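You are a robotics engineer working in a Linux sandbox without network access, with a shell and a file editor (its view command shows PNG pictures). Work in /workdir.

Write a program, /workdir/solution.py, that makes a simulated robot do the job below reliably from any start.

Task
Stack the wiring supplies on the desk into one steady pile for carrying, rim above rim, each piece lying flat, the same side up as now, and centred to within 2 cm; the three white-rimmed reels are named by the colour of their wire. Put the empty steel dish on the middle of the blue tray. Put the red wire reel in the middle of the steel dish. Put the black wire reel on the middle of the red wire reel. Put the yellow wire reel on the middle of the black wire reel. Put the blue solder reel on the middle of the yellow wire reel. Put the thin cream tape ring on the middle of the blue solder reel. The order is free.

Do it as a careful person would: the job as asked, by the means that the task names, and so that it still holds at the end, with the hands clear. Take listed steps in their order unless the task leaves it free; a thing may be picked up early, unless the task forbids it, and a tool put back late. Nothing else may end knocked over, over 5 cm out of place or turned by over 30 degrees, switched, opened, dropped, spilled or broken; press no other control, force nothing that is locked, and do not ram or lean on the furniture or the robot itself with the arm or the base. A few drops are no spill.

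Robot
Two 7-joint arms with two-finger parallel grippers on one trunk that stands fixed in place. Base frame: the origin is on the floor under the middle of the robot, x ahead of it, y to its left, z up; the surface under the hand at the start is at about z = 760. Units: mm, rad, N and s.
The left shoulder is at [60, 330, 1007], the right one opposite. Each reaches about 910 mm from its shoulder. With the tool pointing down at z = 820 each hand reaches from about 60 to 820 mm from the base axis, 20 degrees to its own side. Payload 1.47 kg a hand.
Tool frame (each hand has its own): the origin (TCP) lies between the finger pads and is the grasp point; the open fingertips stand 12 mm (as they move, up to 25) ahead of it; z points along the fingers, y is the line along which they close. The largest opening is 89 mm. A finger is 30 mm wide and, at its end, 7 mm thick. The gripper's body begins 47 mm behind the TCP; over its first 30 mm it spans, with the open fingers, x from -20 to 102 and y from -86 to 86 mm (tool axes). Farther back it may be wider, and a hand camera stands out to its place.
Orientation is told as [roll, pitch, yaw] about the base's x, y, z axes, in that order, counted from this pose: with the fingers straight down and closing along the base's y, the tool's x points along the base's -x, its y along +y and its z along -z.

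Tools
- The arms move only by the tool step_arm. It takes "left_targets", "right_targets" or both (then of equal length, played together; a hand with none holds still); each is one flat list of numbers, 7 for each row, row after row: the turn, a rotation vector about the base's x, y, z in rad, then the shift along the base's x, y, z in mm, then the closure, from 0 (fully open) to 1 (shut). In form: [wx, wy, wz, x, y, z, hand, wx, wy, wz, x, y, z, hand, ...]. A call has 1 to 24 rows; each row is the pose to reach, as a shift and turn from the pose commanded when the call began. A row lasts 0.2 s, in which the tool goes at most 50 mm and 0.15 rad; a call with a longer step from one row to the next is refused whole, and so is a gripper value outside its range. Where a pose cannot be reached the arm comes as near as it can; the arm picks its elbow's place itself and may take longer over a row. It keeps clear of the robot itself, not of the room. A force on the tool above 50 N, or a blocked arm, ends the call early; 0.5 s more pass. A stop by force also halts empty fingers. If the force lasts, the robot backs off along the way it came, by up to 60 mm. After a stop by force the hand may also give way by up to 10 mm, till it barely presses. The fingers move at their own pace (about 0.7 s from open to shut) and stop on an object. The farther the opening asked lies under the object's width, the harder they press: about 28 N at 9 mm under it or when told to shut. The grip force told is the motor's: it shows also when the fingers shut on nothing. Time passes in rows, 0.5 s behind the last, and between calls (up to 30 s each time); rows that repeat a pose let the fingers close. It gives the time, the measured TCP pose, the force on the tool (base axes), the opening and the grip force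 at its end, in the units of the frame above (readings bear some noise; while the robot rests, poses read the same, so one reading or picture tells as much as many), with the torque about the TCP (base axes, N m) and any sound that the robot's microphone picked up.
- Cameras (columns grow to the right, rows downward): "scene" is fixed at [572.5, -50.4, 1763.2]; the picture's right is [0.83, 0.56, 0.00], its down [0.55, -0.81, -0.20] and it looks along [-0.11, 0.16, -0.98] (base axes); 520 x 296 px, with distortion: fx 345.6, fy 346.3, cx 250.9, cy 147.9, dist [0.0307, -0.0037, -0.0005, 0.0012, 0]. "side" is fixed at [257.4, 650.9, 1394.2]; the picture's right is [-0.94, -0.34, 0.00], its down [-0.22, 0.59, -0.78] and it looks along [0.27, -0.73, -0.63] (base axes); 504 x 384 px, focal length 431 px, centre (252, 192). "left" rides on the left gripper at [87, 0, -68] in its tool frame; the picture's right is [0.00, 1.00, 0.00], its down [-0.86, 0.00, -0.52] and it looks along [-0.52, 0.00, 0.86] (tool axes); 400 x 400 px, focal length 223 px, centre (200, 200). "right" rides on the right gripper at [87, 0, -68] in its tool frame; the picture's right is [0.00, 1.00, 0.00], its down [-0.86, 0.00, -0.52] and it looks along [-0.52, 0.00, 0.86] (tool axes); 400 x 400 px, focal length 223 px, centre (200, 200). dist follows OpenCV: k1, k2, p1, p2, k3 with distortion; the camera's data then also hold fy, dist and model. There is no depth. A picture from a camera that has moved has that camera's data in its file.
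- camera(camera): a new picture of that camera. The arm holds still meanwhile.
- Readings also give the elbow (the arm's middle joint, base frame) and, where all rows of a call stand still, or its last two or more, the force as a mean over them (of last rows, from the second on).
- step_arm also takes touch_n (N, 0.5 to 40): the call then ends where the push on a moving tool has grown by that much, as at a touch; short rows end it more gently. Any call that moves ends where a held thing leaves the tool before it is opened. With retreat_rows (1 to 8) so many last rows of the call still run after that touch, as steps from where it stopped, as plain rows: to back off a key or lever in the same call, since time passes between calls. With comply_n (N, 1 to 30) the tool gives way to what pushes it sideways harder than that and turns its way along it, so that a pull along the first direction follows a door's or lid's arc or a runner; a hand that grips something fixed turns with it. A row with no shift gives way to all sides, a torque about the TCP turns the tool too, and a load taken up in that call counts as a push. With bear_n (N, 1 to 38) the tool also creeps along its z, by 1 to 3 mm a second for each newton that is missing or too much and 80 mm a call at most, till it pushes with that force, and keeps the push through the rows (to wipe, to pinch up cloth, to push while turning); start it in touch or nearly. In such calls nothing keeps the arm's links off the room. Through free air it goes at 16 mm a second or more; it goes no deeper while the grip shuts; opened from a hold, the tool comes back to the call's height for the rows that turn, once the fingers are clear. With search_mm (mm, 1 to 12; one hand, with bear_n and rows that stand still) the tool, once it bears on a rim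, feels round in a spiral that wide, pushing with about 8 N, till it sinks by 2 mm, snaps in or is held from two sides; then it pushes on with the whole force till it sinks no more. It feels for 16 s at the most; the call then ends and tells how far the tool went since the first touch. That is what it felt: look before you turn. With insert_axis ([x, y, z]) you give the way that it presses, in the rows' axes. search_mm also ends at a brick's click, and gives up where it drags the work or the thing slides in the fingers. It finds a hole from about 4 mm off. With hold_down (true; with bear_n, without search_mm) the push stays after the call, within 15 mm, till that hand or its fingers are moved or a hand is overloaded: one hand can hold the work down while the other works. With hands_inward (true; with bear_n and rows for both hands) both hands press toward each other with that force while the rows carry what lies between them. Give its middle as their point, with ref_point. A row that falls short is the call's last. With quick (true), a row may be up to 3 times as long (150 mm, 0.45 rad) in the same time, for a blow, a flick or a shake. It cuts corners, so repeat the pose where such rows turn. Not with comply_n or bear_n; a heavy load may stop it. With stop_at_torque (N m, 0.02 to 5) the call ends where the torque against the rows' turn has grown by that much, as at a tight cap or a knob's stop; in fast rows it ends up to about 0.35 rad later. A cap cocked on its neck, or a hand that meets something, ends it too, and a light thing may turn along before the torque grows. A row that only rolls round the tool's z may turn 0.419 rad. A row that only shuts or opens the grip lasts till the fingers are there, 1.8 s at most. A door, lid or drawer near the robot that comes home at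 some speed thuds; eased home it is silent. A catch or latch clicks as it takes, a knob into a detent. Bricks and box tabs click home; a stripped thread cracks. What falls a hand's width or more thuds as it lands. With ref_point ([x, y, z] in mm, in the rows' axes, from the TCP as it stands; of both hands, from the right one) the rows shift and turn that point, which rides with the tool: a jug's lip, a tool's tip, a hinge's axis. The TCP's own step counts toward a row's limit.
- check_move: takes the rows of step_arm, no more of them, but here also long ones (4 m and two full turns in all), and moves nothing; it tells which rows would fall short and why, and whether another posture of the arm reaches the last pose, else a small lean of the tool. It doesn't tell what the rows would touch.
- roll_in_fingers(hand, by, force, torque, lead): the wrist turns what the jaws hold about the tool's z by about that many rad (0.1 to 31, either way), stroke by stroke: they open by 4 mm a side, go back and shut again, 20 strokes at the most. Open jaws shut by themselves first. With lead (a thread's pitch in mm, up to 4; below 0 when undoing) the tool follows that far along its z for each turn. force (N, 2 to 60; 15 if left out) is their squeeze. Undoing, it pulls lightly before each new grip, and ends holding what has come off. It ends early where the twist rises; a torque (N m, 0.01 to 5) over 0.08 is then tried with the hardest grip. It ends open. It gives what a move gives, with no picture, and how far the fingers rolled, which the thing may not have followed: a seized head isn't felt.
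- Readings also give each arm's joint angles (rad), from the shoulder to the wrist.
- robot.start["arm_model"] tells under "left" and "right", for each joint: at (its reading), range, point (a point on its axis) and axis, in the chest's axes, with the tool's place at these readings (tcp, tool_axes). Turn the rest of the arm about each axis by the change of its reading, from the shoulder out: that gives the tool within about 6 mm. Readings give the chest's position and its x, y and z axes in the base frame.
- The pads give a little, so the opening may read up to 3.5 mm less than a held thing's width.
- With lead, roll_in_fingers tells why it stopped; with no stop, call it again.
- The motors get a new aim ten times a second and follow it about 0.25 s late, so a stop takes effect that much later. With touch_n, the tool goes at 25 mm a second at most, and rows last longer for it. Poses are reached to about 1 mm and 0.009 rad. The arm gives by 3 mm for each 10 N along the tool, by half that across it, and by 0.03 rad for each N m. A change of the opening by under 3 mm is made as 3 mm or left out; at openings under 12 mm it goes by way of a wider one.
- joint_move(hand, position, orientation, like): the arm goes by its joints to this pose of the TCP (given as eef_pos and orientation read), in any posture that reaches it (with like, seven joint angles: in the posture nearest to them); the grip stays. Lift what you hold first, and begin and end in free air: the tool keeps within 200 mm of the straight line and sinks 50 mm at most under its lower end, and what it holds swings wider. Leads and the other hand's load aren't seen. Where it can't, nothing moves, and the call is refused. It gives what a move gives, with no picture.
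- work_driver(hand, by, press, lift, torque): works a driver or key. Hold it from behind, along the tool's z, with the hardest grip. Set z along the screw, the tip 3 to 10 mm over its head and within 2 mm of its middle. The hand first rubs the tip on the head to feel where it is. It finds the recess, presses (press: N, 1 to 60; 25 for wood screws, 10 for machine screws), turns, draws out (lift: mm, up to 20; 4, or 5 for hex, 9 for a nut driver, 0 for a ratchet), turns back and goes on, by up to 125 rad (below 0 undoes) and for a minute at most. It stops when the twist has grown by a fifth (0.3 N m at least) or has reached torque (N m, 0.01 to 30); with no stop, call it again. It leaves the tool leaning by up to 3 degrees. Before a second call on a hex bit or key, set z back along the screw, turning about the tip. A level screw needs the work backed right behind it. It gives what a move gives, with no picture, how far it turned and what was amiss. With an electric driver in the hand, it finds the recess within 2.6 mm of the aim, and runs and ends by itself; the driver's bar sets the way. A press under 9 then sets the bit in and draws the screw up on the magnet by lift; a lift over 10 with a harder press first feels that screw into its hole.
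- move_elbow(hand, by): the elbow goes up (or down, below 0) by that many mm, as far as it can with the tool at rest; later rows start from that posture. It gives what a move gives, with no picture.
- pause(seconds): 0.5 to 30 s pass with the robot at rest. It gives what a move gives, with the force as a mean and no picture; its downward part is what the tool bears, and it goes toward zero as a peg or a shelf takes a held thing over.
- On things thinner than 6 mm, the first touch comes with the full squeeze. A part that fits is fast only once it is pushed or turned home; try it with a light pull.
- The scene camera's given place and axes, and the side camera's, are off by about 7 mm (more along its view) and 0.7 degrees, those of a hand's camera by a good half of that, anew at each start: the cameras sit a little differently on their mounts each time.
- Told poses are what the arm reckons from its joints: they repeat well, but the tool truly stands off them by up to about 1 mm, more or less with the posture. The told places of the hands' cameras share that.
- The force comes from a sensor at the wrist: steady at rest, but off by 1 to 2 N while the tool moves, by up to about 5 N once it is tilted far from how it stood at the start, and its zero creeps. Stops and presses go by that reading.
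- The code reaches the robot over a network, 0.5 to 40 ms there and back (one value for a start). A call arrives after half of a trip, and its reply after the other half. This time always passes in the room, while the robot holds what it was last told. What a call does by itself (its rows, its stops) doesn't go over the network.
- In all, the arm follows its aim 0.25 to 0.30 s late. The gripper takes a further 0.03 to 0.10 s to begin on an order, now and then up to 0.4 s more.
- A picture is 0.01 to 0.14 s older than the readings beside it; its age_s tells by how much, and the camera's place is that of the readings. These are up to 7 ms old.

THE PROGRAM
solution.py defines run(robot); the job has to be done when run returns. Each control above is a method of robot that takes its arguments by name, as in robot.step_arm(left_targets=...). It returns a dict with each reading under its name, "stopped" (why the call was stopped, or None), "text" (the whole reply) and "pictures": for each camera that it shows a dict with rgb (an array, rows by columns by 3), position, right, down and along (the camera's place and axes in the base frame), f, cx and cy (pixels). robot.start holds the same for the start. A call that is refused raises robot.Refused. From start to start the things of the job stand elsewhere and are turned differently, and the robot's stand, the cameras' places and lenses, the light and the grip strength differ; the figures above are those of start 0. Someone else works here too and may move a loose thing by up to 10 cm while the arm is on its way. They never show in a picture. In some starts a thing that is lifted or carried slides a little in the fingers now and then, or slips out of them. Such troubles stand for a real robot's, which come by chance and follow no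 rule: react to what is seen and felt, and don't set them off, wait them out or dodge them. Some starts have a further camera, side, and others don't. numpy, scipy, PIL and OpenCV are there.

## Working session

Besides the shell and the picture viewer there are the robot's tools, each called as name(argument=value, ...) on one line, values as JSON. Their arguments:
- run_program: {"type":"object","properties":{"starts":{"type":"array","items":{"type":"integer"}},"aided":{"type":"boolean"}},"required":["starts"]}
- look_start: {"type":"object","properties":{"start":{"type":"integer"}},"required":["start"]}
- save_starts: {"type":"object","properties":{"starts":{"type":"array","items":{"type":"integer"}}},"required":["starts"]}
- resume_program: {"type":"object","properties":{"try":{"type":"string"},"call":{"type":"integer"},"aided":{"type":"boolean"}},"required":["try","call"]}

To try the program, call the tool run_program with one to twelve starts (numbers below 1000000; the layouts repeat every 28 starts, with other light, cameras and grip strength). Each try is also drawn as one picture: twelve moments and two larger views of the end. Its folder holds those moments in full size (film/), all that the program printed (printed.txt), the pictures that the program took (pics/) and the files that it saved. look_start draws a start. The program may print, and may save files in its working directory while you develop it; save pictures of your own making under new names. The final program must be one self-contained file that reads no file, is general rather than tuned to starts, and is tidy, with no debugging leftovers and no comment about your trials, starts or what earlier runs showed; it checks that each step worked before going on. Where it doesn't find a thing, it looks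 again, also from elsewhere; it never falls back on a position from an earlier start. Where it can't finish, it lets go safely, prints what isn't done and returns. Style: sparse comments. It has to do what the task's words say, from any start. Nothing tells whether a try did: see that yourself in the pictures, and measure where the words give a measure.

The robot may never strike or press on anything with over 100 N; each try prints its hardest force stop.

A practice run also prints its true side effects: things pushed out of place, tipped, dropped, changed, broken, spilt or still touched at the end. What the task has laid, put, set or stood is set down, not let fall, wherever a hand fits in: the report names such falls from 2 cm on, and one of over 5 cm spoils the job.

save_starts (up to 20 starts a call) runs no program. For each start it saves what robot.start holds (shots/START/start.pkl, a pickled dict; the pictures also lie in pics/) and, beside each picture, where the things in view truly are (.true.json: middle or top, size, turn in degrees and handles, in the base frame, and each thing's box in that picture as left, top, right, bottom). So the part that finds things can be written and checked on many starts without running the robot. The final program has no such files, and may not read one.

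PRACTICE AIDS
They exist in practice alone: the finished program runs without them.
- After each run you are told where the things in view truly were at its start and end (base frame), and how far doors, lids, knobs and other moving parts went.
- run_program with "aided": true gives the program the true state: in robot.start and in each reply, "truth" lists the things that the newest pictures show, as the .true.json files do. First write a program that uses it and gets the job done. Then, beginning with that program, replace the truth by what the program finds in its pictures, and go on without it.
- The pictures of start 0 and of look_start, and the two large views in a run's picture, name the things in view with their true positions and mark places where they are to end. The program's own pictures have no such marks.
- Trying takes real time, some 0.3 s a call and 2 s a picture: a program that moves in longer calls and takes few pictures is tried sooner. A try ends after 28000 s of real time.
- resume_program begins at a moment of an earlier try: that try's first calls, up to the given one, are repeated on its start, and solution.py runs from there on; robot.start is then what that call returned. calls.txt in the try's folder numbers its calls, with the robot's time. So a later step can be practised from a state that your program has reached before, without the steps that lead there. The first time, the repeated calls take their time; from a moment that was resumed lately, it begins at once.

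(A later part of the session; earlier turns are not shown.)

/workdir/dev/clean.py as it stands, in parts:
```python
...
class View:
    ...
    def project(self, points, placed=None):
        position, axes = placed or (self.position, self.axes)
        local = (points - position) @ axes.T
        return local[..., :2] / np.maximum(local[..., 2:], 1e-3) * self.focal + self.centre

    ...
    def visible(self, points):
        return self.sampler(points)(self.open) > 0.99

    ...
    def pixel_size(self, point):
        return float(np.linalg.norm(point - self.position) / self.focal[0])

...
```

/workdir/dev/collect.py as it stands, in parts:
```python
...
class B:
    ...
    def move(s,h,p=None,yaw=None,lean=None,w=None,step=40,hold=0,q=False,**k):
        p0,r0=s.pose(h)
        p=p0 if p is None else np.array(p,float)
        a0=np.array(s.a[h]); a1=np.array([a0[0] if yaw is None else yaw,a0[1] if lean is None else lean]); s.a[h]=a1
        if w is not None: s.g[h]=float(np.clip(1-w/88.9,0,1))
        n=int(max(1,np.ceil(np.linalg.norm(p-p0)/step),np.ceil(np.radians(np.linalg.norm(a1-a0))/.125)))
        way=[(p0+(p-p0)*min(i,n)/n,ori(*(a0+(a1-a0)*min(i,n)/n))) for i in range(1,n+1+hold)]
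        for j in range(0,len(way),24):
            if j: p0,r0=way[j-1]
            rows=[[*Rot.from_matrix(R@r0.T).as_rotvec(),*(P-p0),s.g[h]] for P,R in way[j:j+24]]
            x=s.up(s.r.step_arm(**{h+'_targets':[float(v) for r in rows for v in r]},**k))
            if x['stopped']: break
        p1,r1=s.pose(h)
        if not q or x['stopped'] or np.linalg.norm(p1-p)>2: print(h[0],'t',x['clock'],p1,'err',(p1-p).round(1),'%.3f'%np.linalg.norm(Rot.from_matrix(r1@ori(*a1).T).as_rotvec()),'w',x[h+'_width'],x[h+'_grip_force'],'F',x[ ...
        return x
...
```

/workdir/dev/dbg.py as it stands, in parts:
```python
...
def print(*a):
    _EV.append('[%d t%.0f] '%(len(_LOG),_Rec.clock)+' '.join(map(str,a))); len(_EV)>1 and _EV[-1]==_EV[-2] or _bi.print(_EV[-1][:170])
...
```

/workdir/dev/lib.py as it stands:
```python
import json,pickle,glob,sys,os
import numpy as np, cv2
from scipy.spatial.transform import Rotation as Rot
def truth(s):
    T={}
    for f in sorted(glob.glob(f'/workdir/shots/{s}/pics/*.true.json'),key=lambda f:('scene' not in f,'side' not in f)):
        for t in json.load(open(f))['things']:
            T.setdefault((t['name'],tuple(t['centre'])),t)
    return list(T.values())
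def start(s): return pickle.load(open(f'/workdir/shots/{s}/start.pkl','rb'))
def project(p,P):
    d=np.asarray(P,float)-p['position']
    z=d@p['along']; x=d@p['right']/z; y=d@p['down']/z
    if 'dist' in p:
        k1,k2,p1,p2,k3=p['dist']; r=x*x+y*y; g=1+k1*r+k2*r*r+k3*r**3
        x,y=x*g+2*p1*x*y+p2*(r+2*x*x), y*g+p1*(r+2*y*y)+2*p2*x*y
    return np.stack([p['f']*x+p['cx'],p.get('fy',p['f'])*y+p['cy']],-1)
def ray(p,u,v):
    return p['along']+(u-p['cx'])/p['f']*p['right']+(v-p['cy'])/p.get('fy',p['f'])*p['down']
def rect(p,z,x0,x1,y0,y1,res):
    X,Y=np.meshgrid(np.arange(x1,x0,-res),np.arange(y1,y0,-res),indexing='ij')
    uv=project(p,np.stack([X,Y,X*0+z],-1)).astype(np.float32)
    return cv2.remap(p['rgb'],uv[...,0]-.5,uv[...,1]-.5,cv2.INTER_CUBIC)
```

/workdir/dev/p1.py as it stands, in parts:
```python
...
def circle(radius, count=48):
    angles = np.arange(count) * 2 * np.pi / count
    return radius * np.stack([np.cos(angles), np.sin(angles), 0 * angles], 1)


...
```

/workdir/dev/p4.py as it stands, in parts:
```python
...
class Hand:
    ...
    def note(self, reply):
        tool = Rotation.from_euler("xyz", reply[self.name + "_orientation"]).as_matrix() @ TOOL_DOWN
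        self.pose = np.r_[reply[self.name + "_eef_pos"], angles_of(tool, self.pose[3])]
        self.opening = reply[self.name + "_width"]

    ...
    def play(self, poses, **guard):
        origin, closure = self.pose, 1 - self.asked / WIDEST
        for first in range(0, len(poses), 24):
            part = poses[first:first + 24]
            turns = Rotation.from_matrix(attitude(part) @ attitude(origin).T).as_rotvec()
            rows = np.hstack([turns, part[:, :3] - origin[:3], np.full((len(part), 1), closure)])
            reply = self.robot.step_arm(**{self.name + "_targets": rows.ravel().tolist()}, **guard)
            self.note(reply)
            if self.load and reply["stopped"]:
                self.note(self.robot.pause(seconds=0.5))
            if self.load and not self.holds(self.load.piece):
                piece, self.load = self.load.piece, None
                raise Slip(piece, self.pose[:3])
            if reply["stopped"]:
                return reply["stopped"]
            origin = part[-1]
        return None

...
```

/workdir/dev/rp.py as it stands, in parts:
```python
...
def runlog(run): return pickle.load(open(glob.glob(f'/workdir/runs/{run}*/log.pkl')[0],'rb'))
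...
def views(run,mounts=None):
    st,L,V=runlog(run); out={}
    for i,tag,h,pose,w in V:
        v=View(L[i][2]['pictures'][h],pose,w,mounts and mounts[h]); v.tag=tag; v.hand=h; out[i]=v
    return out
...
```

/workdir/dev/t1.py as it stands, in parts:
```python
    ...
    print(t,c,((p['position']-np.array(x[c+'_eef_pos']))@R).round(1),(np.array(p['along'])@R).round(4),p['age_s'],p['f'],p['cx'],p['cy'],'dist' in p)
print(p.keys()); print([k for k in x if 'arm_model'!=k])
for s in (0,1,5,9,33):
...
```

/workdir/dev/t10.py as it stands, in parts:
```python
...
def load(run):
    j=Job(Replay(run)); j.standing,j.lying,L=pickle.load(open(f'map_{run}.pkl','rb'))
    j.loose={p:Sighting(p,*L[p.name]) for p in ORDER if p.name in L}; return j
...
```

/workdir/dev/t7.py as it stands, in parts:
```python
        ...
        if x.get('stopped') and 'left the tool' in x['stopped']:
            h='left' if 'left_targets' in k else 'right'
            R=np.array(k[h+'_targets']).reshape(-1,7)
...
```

```bash
cd /workdir; head -60 runs/011_start29/events.txt | cut -c1-220; echo; tail -42 runs/011_start39/events.txt | cut -c1-220; cat dev/rp.py
```

```text
[52 t88] first_survey ([[-0.3, -0.6, -6.4, 6.1, 3.0, -5.0], [-2.0, 4.4, 5.0, 0.3, 0.4, -1.2]], {'red wire reel': [603.5, -1.5], 'yellow wire reel': [596.6, -160.4], 'black wire reel': [509.4, -190.4], 'blue solder reel':
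[52 t88] route ('left', [[635, 278, 1080], [280, 290, 1080], [280, 290, 1080, 20, 0, 0]]) cpu0.0
[53 t119] route ('right', [[280, -290, 1080], [386, -243, 1080], [386, -243, 932, -40, 0, 0]]) cpu0.0
[55 t123] recount (1, [362.3, -223.1, 780.0], [362.3, -223.1, 780.0]) cpu0.4
[55 t123] plan_grasp ('steel dish', 'left', [402.3, 221.3, 793.0, 30.0, -0.0, 0.0], 25.0) cpu0.0
[55 t123] route ('right', [[386, -243, 1080], [280, -290, 1080], [280, -290, 1080, -20, 0, 0]]) cpu0.0
[56 t128] route ('left', [[280, 290, 1080], [402, 221, 1080], [402, 221, 827, 30, 0, 0]]) cpu0.1
[59 t135] recognise ('steel dish', 1, ([401.7, 221.9, 792.0], 0.0, 88.9, 100.0)) cpu0.0
[61 t138] feel (False, 'goal', [401.7, 221.9, 793.0, 30.0, -0.0, 0.0], 'short', [0.4, -0.3, 0.1]) cpu0.0
[63 t141] pick ('steel dish', [(81.6, [401.8, 222.8, 800.8, 29.9, 0.2, -0.2])]) cpu0.2
[63 t141] plan_setting [362.6, -223.3, 797.5, -10.0, 0.2, 0.0] cpu0.0
[64 t141] measure_load ([0.4, 0.0, 1.5], 'tilt', 0.0) cpu0.0
[64 t141] plan_lookout ([-115.9, 31.1, 0.0], 'hazard', 0.0) cpu0.1
[64 t141] route ('right', [[280, -290, 1080], [280, -530, 1080], [280, -530, 1080, -60, 0, 0]]) cpu0.0
[65 t144] route ('left', [[370, 191, 833], [176, -121, 833], [247, -192, 823, -10, 0, 0]]) cpu0.1
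[68 t151] measure_load ([0.4, -0.6, 1.5], 'tilt', 0.2) cpu0.0
[70 t154] measure_load ([0.4, -0.7, 1.5], 'tilt', 0.2) cpu0.0
[71 t158]    stop: stopped in row 16 (left hand): the force on the tool changed by as much as was asked; the commanded pose now lies on the row's line, as far along as t
[72 t159] feel (True, 'goal', [360.3, -222.7, 790.5, -10.0, 0.2, 0.0], 'short', [0.1, -0.2, 7.5]) cpu0.0
[76 t163] stack ('steel dish', [359.9, -223.3, 780.0], [360.9, -224.2, 796.0]) cpu0.6
[76 t163] plan_grasp ('red wire reel', 'right', [603.5, -1.5, 802.9, -20.0, -0.0, 0.0], 25.0) cpu0.0
[76 t163] route ('left', [[361, -223, 1080], [280, 290, 1080], [280, 290, 1080, 20, 0, 0]]) cpu0.1
[79 t173] route ('right', [[280, -531, 1080], [572, -33, 1080], [604, -2, 832, -20, 0, 0]]) cpu0.1
[82 t182] recognise ('red wire reel', 1, ([603.7, -1.2, 792.0], 0.0, 100.0, 100.0)) cpu0.0
[84 t185] feel (False, 'goal', [603.7, -1.2, 802.9, -20.0, -0.0, 0.0], 'short', [-0.2, 0.2, -0.6]) cpu0.0
[86 t188] pick ('red wire reel', [(64.0, [603.4, -1.1, 811.1, -20.0, -0.2, -0.2])]) cpu0.3
[86 t188] plan_setting [360.6, -224.1, 810.4, -40.0, -0.2, 0.0] cpu0.1
[87 t188] measure_load ([-0.3, -0.7, 10.4], 'tilt', 0.0) cpu0.0
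[87 t188] plan_lookout ([86.9, -23.3, 0.0], 'hazard', 0.0) cpu0.1
[87 t188] route ('right', [[558, -1, 867], [448, -147, 867], [448, -247, 848, -40, 0, 0]]) cpu0.2
[90 t194] measure_load ([-0.3, -0.7, 10.4], 'tilt', 0.3) cpu0.0
[92 t197] measure_load ([-0.3, -0.7, 10.4], 'tilt', 0.3) cpu0.0
[93 t201]    stop: stopped in row 18 (right hand): the force on the tool changed by as much as was asked; the commanded pose now lies on the row's line, as far along as 
[94 t202] feel (True, 'goal', [361.3, -222.9, 803.4, -39.8, -0.1, 0.1], 'short', [0.0, 0.5, 13.6]) cpu0.0
[98 t206] stack ('red wire reel', [361.2, -223.6, 796.0], [361.2, -223.3, 800.0]) cpu0.5
[98 t206] plan_grasp ('black wire reel', 'right', [509.4, -190.4, 787.9, -10.0, -0.0, 0.0], 25.0) cpu0.0
[98 t206] route ('right', [[362, -223, 851], [509, -190, 851], [509, -190, 832, -10, 0, 0]]) cpu0.1
[101 t210] recognise ('black wire reel', 1, ([509.8, -190.1, 792.0], 0.0, 100.0, 100.0)) cpu0.0
[103 t214] feel (False, 'goal', [509.8, -190.1, 787.9, -10.0, -0.0, 0.0], 'short', [-0.0, 0.9, 0.5]) cpu0.0
[105 t217] pick ('black wire reel', [(62.8, [509.7, -190.1, 795.9, -10.1, 0.2, 0.3])]) cpu0.1
[105 t217] plan_setting [361.0, -223.0, 828.5, -30.0, 0.2, 0.0] cpu0.0
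[106 t217] measure_load ([-0.3, -0.5, -3.5], 'tilt', 0.0) cpu0.0
[106 t217] plan_lookout ([86.9, -23.3, 0.0], 'hazard', 0.0) cpu0.1
[106 t217] route ('right', [[510, -190, 828], [480, -214, 828], [448, -246, 838, -30, 0, 0]]) cpu0.1
[108 t220] measure_load ([-0.3, -1.0, -3.5], 'tilt', 0.4) cpu0.0
[110 t223] measure_load ([-1.6, -0.8, 6.9], 'tilt', 0.9) cpu0.0
[112 t225]    stop: stopped in row 2 (right hand): the force on the tool changed by as much as was asked; the commanded pose now lies on the row's line, as far along as t
[113 t226] feel (True, 'goal', [360.0, -221.8, 831.9, -29.6, 0.2, -0.1], 'short', [-0.1, 0.2, 16.9]) cpu0.0
[114 t227] Setback: the black wire reel didn't come to rest where it should
[114 t227] route ('right', [[360, -222, 864], [384, -244, 864], [384, -244, 952, -40, 0, 0]]) cpu0.1
[115 t229]    stop: stopped in row 8 (right hand): the held thing left the tool; the commanded pose is now the measured one
[116 t230] Setback: the black wire reel slipped out of the fingers
[116 t230] route ('right', [[384, -243, 952], [384, -244, 952], [384, -244, 952, -40, 0, 0]]) cpu0.0
[119 t235] recount (3, [362.1, -222.7, 780.0], [362.1, -222.7, 800.0]) cpu0.2
[119 t235] route ('right', [[384, -244, 952], [401, -257, 952], [401, -257, 952, -40, 0, 0]]) cpu0.0
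[121 t237] route ('right', [[400, -257, 952], [308, -335, 952], [308, -335, 952, -50, 0, 0]]) cpu0.0
[123 t239] recognise ('black wire reel', 2, None) cpu0.0
[123 t239] route ('right', [[308, -335, 952], [461, -153, 952], [461, -153, 952, -30, 0, 0]]) cpu0.0
[125 t244] recognise ('black wire reel', 2, None) cpu0.0
[125 t244] recognise ('black wire reel', 2, None) cpu0.0

[207 t449] recognise ('tape ring', 2, None) cpu0.0
[207 t449] route ('right', [[315, -157, 1080], [280, -290, 1080], [280, -290, 1080, -20, 0, 0]]) cpu0.0
[208 t456] route ('left', [[279, 290, 1080], [355, 77, 1080], [355, 77, 952, 0, 0, 0]]) cpu0.0
[211 t462] recognise ('tape ring', 2, ([378.4, -3.8, 765.0], 0.0, 100.0, 100.0)) cpu0.0
[211 t462] plan_grasp ('tape ring', 'right', [378.4, -3.8, 785.5, -80.0, -0.0, 0.0], 3.4) cpu1.3
[211 t462] plan_grasp ('tape ring', 'right', [378.4, 5.9, 787.8, -90.0, 10.0, -0.0], 15.8) cpu1.3
[211 t462] plan_grasp ('tape ring', 'right', [393.4, -3.8, 785.5, -90.0, -0.0, 0.0], 7.8) cpu1.1
[211 t462] plan_grasp ('tape ring', 'right', [363.4, 7.1, 788.7, -90.0, 15.0, 0.0], 14.5) cpu1.3
[211 t462] plan_grasp ('tape ring', 'right', [392.5, 6.0, 787.8, -100.0, 10.0, 0.0], 21.8) cpu0.6
[211 t462] route ('left', [[356, 78, 1080], [280, 290, 1080], [280, 290, 1080, 20, 0, 0]]) cpu0.0
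[213 t492] route ('right', [[280, -290, 1080], [397, 30, 1080], [397, 30, 796, 0, 15, -38]]) cpu0.1
[215 t498] Setback: the right hand didn't arrive (out of reach)
[215 t498] plan_grasp ('tape ring', 'right', [378.4, -3.8, 785.5, -80.0, -0.0, 0.0], 3.4) cpu1.2
[215 t498] plan_grasp ('tape ring', 'right', [378.4, 5.9, 787.8, -90.0, 10.0, -0.0], 15.8) cpu1.1
[215 t498] plan_grasp ('tape ring', 'right', [393.4, -3.8, 785.5, -90.0, -0.0, 0.0], 7.8) cpu1.0
[215 t498] plan_grasp ('tape ring', 'right', [363.4, 7.1, 788.7, -90.0, 15.0, 0.0], 14.5) cpu1.3
[215 t498] plan_grasp ('tape ring', 'right', [392.5, 6.0, 787.8, -100.0, 10.0, 0.0], 21.8) cpu0.6
[215 t498] route ('right', [[397, 29, 964], [397, 30, 964], [397, 30, 796, 0, 15, -38]]) cpu0.0
[216 t520] Setback: the right hand didn't arrive (out of reach)
[216 t520] plan_grasp ('tape ring', 'right', [378.4, -3.8, 785.5, -80.0, -0.0, 0.0], 3.4) cpu1.2
[216 t520] plan_grasp ('tape ring', 'right', [378.4, 5.9, 787.8, -90.0, 10.0, -0.0], 15.8) cpu1.2
[216 t520] plan_grasp ('tape ring', 'right', [393.4, -3.8, 785.5, -90.0, -0.0, 0.0], 7.8) cpu1.1
[216 t520] plan_grasp ('tape ring', 'right', [363.4, 7.1, 788.7, -90.0, 15.0, 0.0], 14.5) cpu1.3
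[216 t520] plan_grasp ('tape ring', 'right', [392.5, 6.0, 787.8, -100.0, 10.0, 0.0], 21.8) cpu0.6
[216 t520] route ('right', [[397, 29, 964], [397, 30, 964], [397, 30, 796, 0, 15, -38]]) cpu0.1
[217 t542] Setback: the right hand didn't arrive (out of reach)
[217 t542] plan_grasp ('tape ring', 'right', [378.4, -3.8, 785.5, -80.0, -0.0, 0.0], 3.4) cpu1.2
[217 t542] plan_grasp ('tape ring', 'right', [378.4, 5.9, 787.8, -90.0, 10.0, -0.0], 15.8) cpu1.2
[217 t542] plan_grasp ('tape ring', 'right', [393.4, -3.8, 785.5, -90.0, -0.0, 0.0], 7.8) cpu1.1
[217 t542] plan_grasp ('tape ring', 'right', [363.4, 7.1, 788.7, -90.0, 15.0, 0.0], 14.5) cpu1.3
[217 t542] plan_grasp ('tape ring', 'right', [392.5, 6.0, 787.8, -100.0, 10.0, 0.0], 21.8) cpu0.6
[217 t542] route ('right', [[397, 29, 964], [397, 30, 964], [397, 30, 796, 0, 15, -38]]) cpu0.0
[218 t565] Setback: the right hand didn't arrive (out of reach)
[218 t565] plan_grasp ('tape ring', 'right', [378.4, -3.8, 785.5, -80.0, -0.0, 0.0], 3.4) cpu1.3
[218 t565] plan_grasp ('tape ring', 'right', [378.4, 5.9, 787.8, -90.0, 10.0, -0.0], 15.8) cpu1.3
[218 t565] plan_grasp ('tape ring', 'right', [393.4, -3.8, 785.5, -90.0, -0.0, 0.0], 7.8) cpu1.2
[218 t565] plan_grasp ('tape ring', 'right', [363.4, 7.1, 788.7, -90.0, 15.0, 0.0], 14.5) cpu1.4
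[218 t565] plan_grasp ('tape ring', 'right', [392.5, 6.0, 787.8, -100.0, 10.0, 0.0], 21.8) cpu0.7
[218 t565] route ('right', [[397, 29, 964], [397, 30, 964], [397, 30, 796, 0, 15, -38]]) cpu0.0
[219 t589] Setback: the right hand didn't arrive (out of reach)
[219 t589] route ('right', [[397, 29, 1080], [280, -290, 1080], [280, -290, 1080, -20, 0, 0]]) cpu0.1
[220 t594] Not done: not on the pile are the tape ring
import sys,time
from lib import *
exec(''.join(open(f'/workdir/dev/p{i}.py').read() for i in range(1,6)))
np.set_printoptions(suppress=True,precision=1,linewidth=200)
class End(Exception): pass
def runlog(run): return pickle.load(open(glob.glob(f'/workdir/runs/{run}*/log.pkl')[0],'rb'))
class Replay:
    def __init__(s,run,upto=10**9): s.start,s.log,s.views=runlog(run); s.i=0; s.upto=upto
    def __getattr__(s,n):
        def f(**k):
            if s.i>=min(s.upto,len(s.log)) or s.log[s.i][0]!=n: raise End(s.i)
            s.i+=1; return s.log[s.i-1][2]
        return f
def replay(run,upto=10**9,steps=10**9):
    r=Replay(run,upto); j=Job(r)
    try:
        for _ in range(steps):
            try:
                if j.step(): break
            except Setback as e:
                print(r.i,e)
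                if isinstance(e,Slip): j.last_seen[e.piece],j.pile_in_doubt=e.place,True
    except End as e: print('end',e)
    return j,r
def views(run,mounts=None):
    st,L,V=runlog(run); out={}
    for i,tag,h,pose,w in V:
        v=View(L[i][2]['pictures'][h],pose,w,mounts and mounts[h]); v.tag=tag; v.hand=h; out[i]=v
    return out
def calibrated(run):
    V=views(run); T=[[v for v in list(V.values())[:2*len(STATIONS+SWEEP)] if v.hand==h] for h in('right','left')]
    M=dict(zip(('right','left'),solve_mounts(T)))
    for v in V.values(): v.calibrate(M[v.hand])
    return V
def plot(solid,flat,F,sc=1.):
    im=np.zeros((int(800*sc),int(1000*sc),3),np.uint8)
    def put(Q,col):
        i=((1000-Q[:,0])*sc).astype(int); j=((500-Q[:,1])*sc).astype(int); m=(i>=0)&(i<im.shape[0]-3)&(j>=0)&(j<im.shape[1]-3)
        for a in range(int(3*sc)):
            for b in range(int(3*sc)): im[i[m]+a,j[m]+b]=col[m]
    put(flat,np.full((len(flat),3),110))
    Q=solid[np.argsort(solid[:,2])]
    if len(Q): put(Q,cv2.applyColorMap(np.clip((Q[:,2:]-740)/220*255,0,255).astype(np.uint8),cv2.COLORMAP_JET)[:,0])
    for s in F: cv2.circle(im,(int((500-s.top[1])*sc),int((1000-s.top[0])*sc)),int(s.piece.radius*sc),(255,255,255))
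    return im
def montage(V,ids,cols=4,sc=1.,out='o.png'):
    ims=[]
    for i in ids:
        im=cv2.resize(V[i].rgb.clip(0,255).astype(np.uint8),None,fx=sc,fy=sc,interpolation=cv2.INTER_AREA if sc<1 else cv2.INTER_CUBIC); cv2.putText(im,f'{i} {V[i].tag}',(3,14),0,.5,(255,255,0)); ims.append(im)
    while len(ims)%cols: ims.append(ims[0]*0)
    cv2.imwrite(out,np.vstack([np.hstack(ims[i:i+cols]) for i in range(0,len(ims),cols)])[:,:,::-1])
if __name__=='__main__':
    V=views(sys.argv[1]); a,b=map(int,sys.argv[2].split('-')); montage(V,[i for i in V if a<=i<=b],int(sys.argv[3]),float(sys.argv[4]))
```

```bash
cd /workdir/dev; python3 rp.py 011_start29 100-125 4 0.9; cat > c1.py <<'E'
from rp import *
st,L,V=runlog(sys.argv[1]); a,b=map(int,sys.argv[2].split('-'))
for i in range(a,b+1):
    n,k,x=L[i]
    h='left' if 'left_targets' in k or k.get('camera')=='left' else 'right'
    rows=len(k.get(h+'_targets',[]))//7
    print(i,n,h,rows,k.get('touch_n',''),'t',x.get('clock'),x.get(h+'_eef_pos'),'w',x.get(h+'_width'),'F',x.get(h+'_contact_force'),'T',x.get(h+'_torque'),'g',x.get(h+'_grip_force'),(x.get('stopped') or '')[:70])
    if len(sys.argv)>3: print('    ',x['text'][:int(sys.argv[3])].replace('\n',' | '))
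E
python3 c1.py 011_start29 101-117; python3 c1.py 011_start39 213-215 600
```

```text
101 step_arm right 3  t 211.6 [509.7, -190.7, 820.1] w 81.2 F [0.0, -0.5, 0.3] T [0.08, 0.0, 0.0] g 0.1 
102 step_arm right 9 4.0 t 214.0 [509.8, -189.2, 788.4] w 81.2 F [-0.3, -0.3, 0.2] T [0.05, -0.05, 0.0] g 0.1 
103 step_arm right 3  t 215.3 [509.7, -189.2, 788.5] w 62.8 F [-0.1, -0.3, 0.2] T [0.06, -0.02, 0.0] g 24.7 
104 step_arm right 4  t 216.6 [509.7, -190.1, 795.9] w 62.8 F [0.0, -0.8, -1.1] T [0.13, 0.0, -0.01] g 24.5 
105 camera right 0  t None None w None F None T None g None 
106 step_arm right 14  t 220.3 [448.6, -245.1, 838.7] w 62.8 F [-0.2, -0.1, -0.9] T [0.02, -0.02, -0.01] g 25.2 
107 camera right 0  t None None w None F None T None g None 
108 step_arm right 9  t 222.7 [361.5, -223.1, 839.6] w 62.0 F [-0.1, -0.8, 2.5] T [0.06, 0.0, -0.01] g 23.3 
109 camera right 0  t None None w None F None T None g None 
110 step_arm right 3  t 223.9 [359.8, -221.6, 848.8] w 62.0 F [-0.3, 0.1, 0.7] T [0.05, -0.02, -0.01] g 21.6 
111 step_arm right 9 3.0 t 224.8 [359.8, -221.7, 848.8] w 62.0 F [-0.1, -0.6, 0.7] T [0.01, -0.05, -0.01] g 22.4 stopped in row 2 (right hand): the force on the tool changed by as muc
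112 pause right 0  t 225.9 [359.9, -221.6, 848.8] w 62.0 F [-0.4, -0.3, 0.2] T [0.02, -0.07, 0.0] g 21.9 
113 step_arm right 4  t 227.2 [359.9, -221.9, 863.8] w 62.0 F [-0.2, -0.5, -1.2] T [0.1, -0.03, -0.01] g 22.4 
114 step_arm right 14  t 229.2 [383.8, -243.1, 890.0] w 53.2 F [-0.1, -0.4, 0.0] T [0.08, -0.01, -0.01] g 0.0 stopped in row 8 (right hand): the held thing left the tool; the comma
115 pause right 0  t 230.2 [383.8, -243.1, 890.1] w 53.2 F [-0.1, -0.5, 0.1] T [0.09, -0.02, -0.01] g 0.0 
116 step_arm right 11  t 233.0 [384.2, -244.3, 951.8] w 53.2 F [-0.3, -0.2, 0.2] T [0.04, -0.06, 0.0] g 0.0 
117 step_arm right 3  t 234.6 [384.2, -244.3, 951.8] w 88.8 F [-0.2, -0.3, 0.3] T [0.05, -0.04, 0.0] g 0.1 
213 step_arm right 24  t 497.1 [396.8, 29.4, 963.4] w 0.0 F [0.3, -0.1, 0.0] T [0.02, 0.04, -0.01] g 19.8 
     clock: 497.1 | left_eef_pos: [280.4, 289.9, 1079.1] | left_orientation: [-0.003, 0.0, 0.342] | left_contact_force: [-0.6, -0.2, -0.6] | left_torque: [0.03, -0.09, -0.01] | left_width: 88.8 | left_grip_force: 0.0 | left_joint angles: [0.808, -0.963, -0.34, 2.395, -0.278, 1.676, -2.222] | left_elbow: [-73.8, 495.9, 1215.0] | right_eef_pos: [396.8, 29.4, 963.4] | right_orientation: [-0.652, -0.255, -0.003] | right_contact_force: [0.3, -0.1, 0.0] | right_torque: [0.02, 0.04, -0.01] | right_width: 0.0 | right_grip_force: 19.8 | right_joint angles: [1.045, 0.44, 0.023, 1.527, -0.497, 1.679, -1.908] | right_elbow: [146.0, -180.1, 1
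214 step_arm right 11  t 497.8 [396.8, 29.4, 963.7] w 0.0 F [0.3, -0.1, 0.1] T [0.03, 0.04, 0.0] g 20.1 
     clock: 497.8 | left_eef_pos: [280.4, 289.9, 1079.1] | left_orientation: [-0.003, 0.0, 0.342] | left_contact_force: [-0.7, -0.2, -0.6] | left_torque: [0.05, -0.11, -0.01] | left_width: 88.8 | left_grip_force: 0.1 | left_joint angles: [0.808, -0.963, -0.34, 2.395, -0.278, 1.676, -2.222] | left_elbow: [-73.8, 495.9, 1215.0] | right_eef_pos: [396.8, 29.4, 963.7] | right_orientation: [-0.651, -0.255, -0.004] | right_contact_force: [0.3, -0.1, 0.1] | right_torque: [0.03, 0.04, 0.0] | right_width: 0.0 | right_grip_force: 20.1 | right_joint angles: [1.044, 0.44, 0.023, 1.527, -0.497, 1.677, -1.909] | right_elbow: [145.0, -180.8, 124
215 step_arm right 18  t 519.8 [396.8, 29.4, 963.7] w 0.0 F [0.3, -0.1, 0.1] T [0.02, 0.04, 0.0] g 20.0 
     clock: 519.8 | left_eef_pos: [280.4, 289.9, 1079.1] | left_orientation: [-0.003, 0.0, 0.342] | left_contact_force: [-0.7, -0.3, -0.5] | left_torque: [0.06, -0.11, -0.01] | left_width: 88.8 | left_grip_force: 0.1 | left_joint angles: [0.808, -0.963, -0.34, 2.395, -0.278, 1.676, -2.222] | left_elbow: [-73.8, 495.9, 1215.0] | right_eef_pos: [396.8, 29.4, 963.7] | right_orientation: [-0.651, -0.255, -0.004] | right_contact_force: [0.3, -0.1, 0.1] | right_torque: [0.02, 0.04, 0.0] | right_width: 0.0 | right_grip_force: 20.0 | right_joint angles: [1.044, 0.44, 0.023, 1.527, -0.497, 1.677, -1.909] | right_elbow: [145.0, -180.8, 124
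```

View /workdir/dev/o.png

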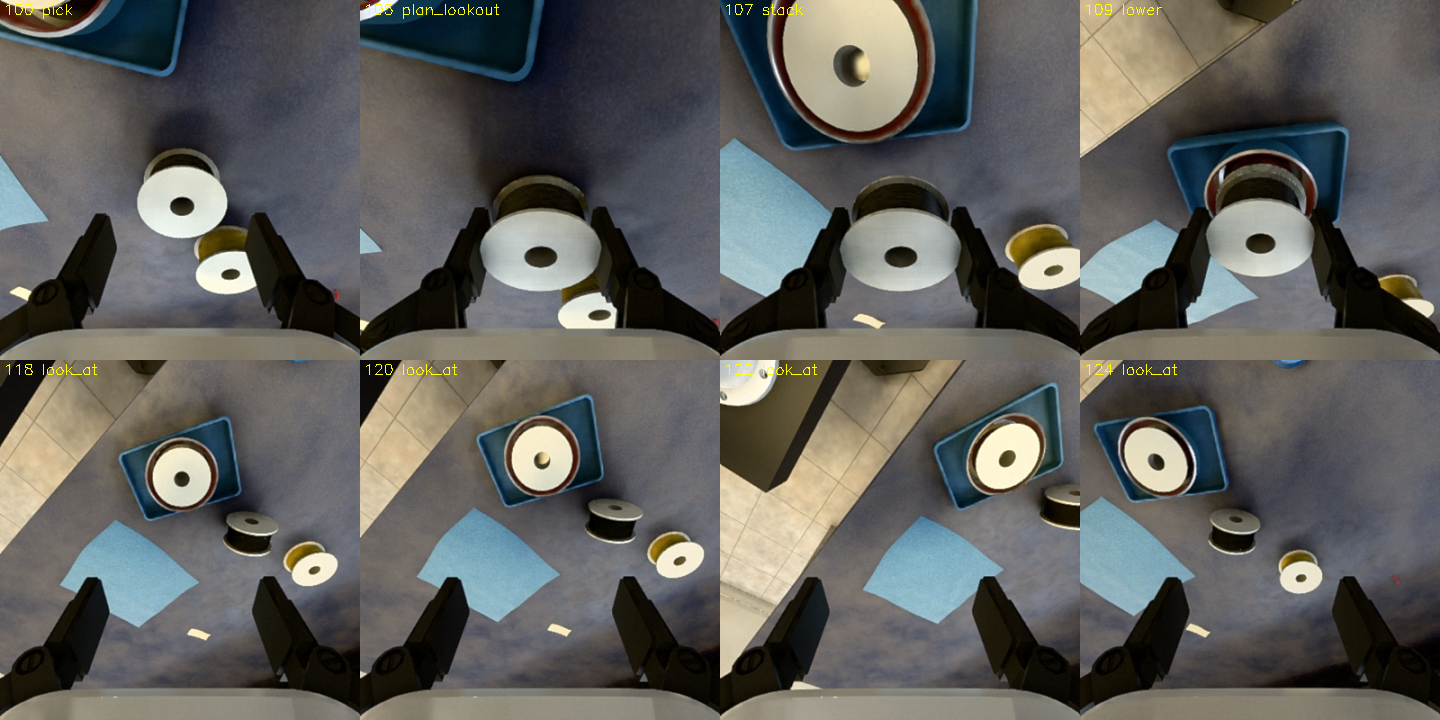

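```bash
cd /workdir/dev; cat > c2.py <<'E'
from rp import *
import os
for d in sorted(glob.glob('/workdir/runs/*/log.pkl')):
    run=d.split('/')[-2]
    if run<'007': continue
    try: o=pickle.load(open(d,'rb')); L=o[1]
    except Exception as e: continue
    n=0
    for i,(nm,k,x) in enumerate(L):
        if x.get('stopped') and 'left the tool' in x['stopped']:
            h='left' if 'left_targets' in k else 'right'
            j=i-1
            while j>0 and (h+'_width' not in L[j][2] or L[j][2][h+'_grip_force']>5): j-=1
            j+=1
            while h+'_width' not in L[j][2]: j+=1
            g=L[j][2]
            print(run,i,'w',g[h+'_width'],'rise at stop %.0f'%(x[h+'_eef_pos'][2]-g[h+'_eef_pos'][2]),'at',np.round(x[h+'_eef_pos'][:2]), x['text'][x['text'].find('sound'):][:60] if 'sound' in x['text'] else '')
E
python3 c2.py; grep -n "198\]\|^\[19[0-9]\|^\[18[5-9]\|^\[20[0-4]" ../runs/011_start39/events.txt | cut -c1-200; tail -22 ../runs/011_start53/events.txt | cut -c1-200
```

```text
009_start29 145 w 52.8 rise at stop 40 at [ 457. -130.] 
009_start33 100 w 62.8 rise at stop 65 at [ 445. -118.] 
009_start33 115 w 63.2 rise at stop 84 at [465. -73.] 
009_start39 138 w 54.0 rise at stop 41 at [448. -15.] 
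009_start39 194 w 32.0 rise at stop 165 at [341. -76.] 
010_start33 85 w 62.8 rise at stop 40 at [454.  17.] 
010_start33 145 w 62.4 rise at stop 40 at [ 538. -132.] 
010_start39 223 w 31.6 rise at stop 66 at [586. 102.] 
011_start29 114 w 62.8 rise at stop 102 at [ 384. -243.] 
011_start39 196 w 32.0 rise at stop 140 at [333. -40.] 
34:[95 t198] stack ('red wire reel', [336.6, -75.7, 796.0], [337.4, -75.7, 800.0]) cpu0.6
35:[95 t198] plan_grasp ('black wire reel', 'right', [413.5, -213.7, 787.9, -30.0, -0.0, 0.0], 25.0) cpu0.0
36:[95 t198] route ('left', [[337, -75, 1080], [280, 290, 1080], [280, 290, 1080, 20, 0, 0]]) cpu0.1
149:[187 t413] recognise ('tape ring', 1, ([817.1, 144.0, 765.0], 0.0, 100.0, 100.0)) cpu0.0
150:[189 t418]    stop: stopped in row 12 (left hand): the force on the tool changed by as much as was asked; the commanded pose now lies on the row's line, as far along as t
151:[189 t418] feel (True, 'goal', [814.8, 142.7, 784.2, 30.0, 35.0, 0.0], 'short', [0.5, -0.4, 3.3]) cpu0.0
152:[192 t422] pick ('tape ring', [(32.0, [814.4, 142.7, 797.4, 30.1, 35.2, -0.3])]) cpu3.3
153:[192 t422] plan_setting [333.8, -75.7, 919.6, 0.0, 35.2, 0.0] cpu0.1
154:[193 t422] measure_load ([11.8, 0.0, 21.8], 'tilt', 0.1) cpu0.0
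155:[193 t422] plan_lookout ([0.0, 80.0, 0.0], 'hazard', 0.0) cpu0.1
156:[193 t422] route ('left', [[769, 143, 855], [334, 49, 855], [334, 4, 930, 0, 35, 0]]) cpu0.3
157:[196 t430] measure_load ([11.8, 0.0, 21.8], 'tilt', 0.4) cpu0.0
158:[197 t431]    stop: stopped in row 3 (left hand): the held thing left the tool; the commanded pose is now the measured one
159:[198 t432] Setback: the tape ring slipped out of the fingers
160:[198 t432] route ('left', [[333, -40, 1080], [280, 290, 1080], [280, 290, 1080, 20, 0, 0]]) cpu0.1
161:[200 t438] route ('right', [[280, -290, 1079], [370, -81, 1079], [370, -81, 1042, -10, 0, 0]]) cpu0.0
162:[203 t443] recount (6, [338.2, -73.8, 780.0], [338.2, -73.8, 890.0]) cpu0.3
163:[203 t443] route ('right', [[370, -80, 1042], [355, -44, 1042], [355, -44, 952, -10, 0, 0]]) cpu0.0
[179 t392] plan_grasp ('tape ring', 'left', [808.0, 77.7, 789.9, 20.0, 30.0, 0.0], 25.0) cpu0.0
[180 t396] route ('left', [[701, 141, 952], [776, 110, 952], [808, 78, 814, 20, 30, 0]]) cpu0.1
[183 t402] recognise ('tape ring', 1, ([805.8, 76.9, 765.0], 0.0, 100.0, 100.0)) cpu0.0
[185 t407]    stop: stopped in row 12 (left hand): the force on the tool changed by as much as was asked; the commanded pose now lies on the row's line, as far along as t
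[185 t407] feel (True, 'goal', [805.7, 76.8, 784.1, 20.0, 30.0, 0.0], 'short', [-0.2, 0.1, 3.4]) cpu0.0
[188 t411] pick ('tape ring', [(31.6, [805.5, 76.9, 797.2, 20.1, 30.4, -0.2])]) cpu3.2
[188 t411] plan_setting [489.8, -68.3, 919.3, 0.0, 30.4, 0.0] cpu0.1
[189 t411] measure_load ([11.9, -1.4, 21.2], 'tilt', 0.0) cpu0.0
[189 t411] plan_lookout ([70.0, 0.0, 0.0], 'hazard', 0.2) cpu0.1
[189 t411] route ('left', [[774, 45, 929], [660, -68, 929], [560, -68, 929, 0, 30, 0]]) cpu0.6
[192 t418] measure_load ([7.3, -1.7, 26.8], 'tilt', 0.6) cpu0.0
[194 t420] measure_load ([7.3, -1.7, 26.8], 'tilt', 0.6) cpu0.0
[195 t423]    stop: stopped in row 9 (left hand): the force on the tool changed by as much as was asked; the commanded pose now lies on the row's line, as far along as th
[196 t424] feel (True, 'goal', [481.7, -68.3, 914.8, -0.1, 30.3, 0.4], 'short', [0.3, -0.4, 4.4]) cpu0.0
[200 t428] Setback: the tape ring doesn't lie flat on the middle of the blue solder reel
[200 t428] route ('left', [[482, -68, 1080], [280, 290, 1080], [280, 290, 1080, 20, 0, 0]]) cpu0.1
[202 t435] route ('right', [[280, -289, 1080], [519, -80, 1080], [519, -80, 1042, -20, 0, 0]]) cpu0.0
[205 t440] recount (7, [488.3, -70.7, 780.0], [488.3, -70.7, 895.0]) cpu0.3
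[205 t440] route ('right', [[519, -80, 1047], [518, -82, 1047], [518, -82, 1047, -20, 0, 0]]) cpu0.0
[207 t442] recount (7, [488.1, -70.6, 780.0], [488.1, -70.6, 895.0]) cpu0.2
[207 t442] route ('right', [[518, -82, 1080], [280, -290, 1080], [280, -290, 1080, -20, 0, 0]]) cpu0.0
[208 t446] The pile is complete.
```

```bash
cd /workdir/dev; cat > c3.py <<'E'
from rp import *
def crop(v,P,half=55,n=200):
    c=v.project(np.array(P,float)); s=half/v.pixel_size(np.array(P,float))
    M=np.array([[2*s/n,0,c[0]-s],[0,2*s/n,c[1]-s]]); return cv2.warpAffine(v.rgb,M,(n,n),flags=cv2.INTER_CUBIC|cv2.WARP_INVERSE_MAP).clip(0,255).astype(np.uint8)
V=views('011_start29'); P=[475,-201,792]
ok=[i for i,v in V.items() if 116<i<300 and v.visible(np.array(P)+circle(30,8)).all()]
ok=sorted(ok,key=lambda i:np.arctan2(*(V[i].position-P)[1::-1]))
ok=[i for i in ok if i<180 or i>228 and i<240]
ims=[crop(V[i],P) for i in ok[::max(1,len(ok)//12)]][:12]
while len(ims)<12: ims.append(ims[0]*0)
V=views('011_start39')
a=[crop(V[i],[817,144,765],28) for i in V if 175<i<188][-3:]+[crop(V[i],[378,-3,765],28) for i in V if 200<i<212][-3:]
while len(a)<6: a.append(a[0]*0)
cv2.imwrite('o.png',np.vstack([np.hstack(ims[:6]),np.hstack(ims[6:]),np.hstack(a)])[:,:,::-1])
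st,L,_=runlog('011_start39'); t=L[213][2]['text']; print(t[t.find('right_elbow'):][:700])
print(st['arm_model']['right'].keys() if hasattr(st['arm_model']['right'],'keys') else type(st['arm_model']['right'])); print(str(st['arm_model']['right'])[:900])
E
python3 c3.py
```

```text
right_elbow: [146.0, -180.1, 1250.0]
right hand out of reach, approached as far as the arm can: row 21 (row 21: the arm would meet the other arm; short by 6.0 mm and 0.0 rad)
right joints allow a turn about the tool's z of: [3.84, -0.524]
chest position: [0.0, -0.1, 1006.9]
chest axes: [[1.0, 0.0, 0.0], [0.0, 1.0, 0.0], [0.0, 0.0, 1.0]]
dict_keys(['at', 'range', 'point', 'axis', 'slides', 'tcp', 'tool_axes'])
{'at': [1.08315, -0.37298, -0.4009, 2.07904, -0.14486, 1.41145, -2.41047], 'range': [[-3.05433, 3.05433], [-2.02458, 2.05949], [-3.05433, 3.05433], [-0.05236, 3.15905], [-3.05433, 3.05433], [-1.65806, 3.10669], [-3.05433, 3.05433]], 'point': [[60.0, -330.0, 0.0], [60.0, -330.0, 0.0], [10.0, -424.3, 272.9], [49.2, -394.2, 290.5], [317.6, -168.7, 311.4], [317.6, -168.7, 311.4], [374.1, -118.1, 214.3]], 'axis': [[0.0, 0.0, 1.0], [-0.8834, 0.4685, 0.0], [-0.1707, -0.3219, 0.9312], [-0.6432, 0.7524, 0.1422], [0.7352, 0.6587, -0.16], [-0.6673, 0.7448, -0.0003], [-0.0009, -0.0012, -1.0]], 'slides': [False, False, False, False, False, False, False], 'tcp': [373.9, -118.2, 64.5], 'tool_axes': [[-1.0, 0.0005, 0.0009], [0.0005, 1.0, -0.0012], [-0.0009, -0.0012, -1.0]]}
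```

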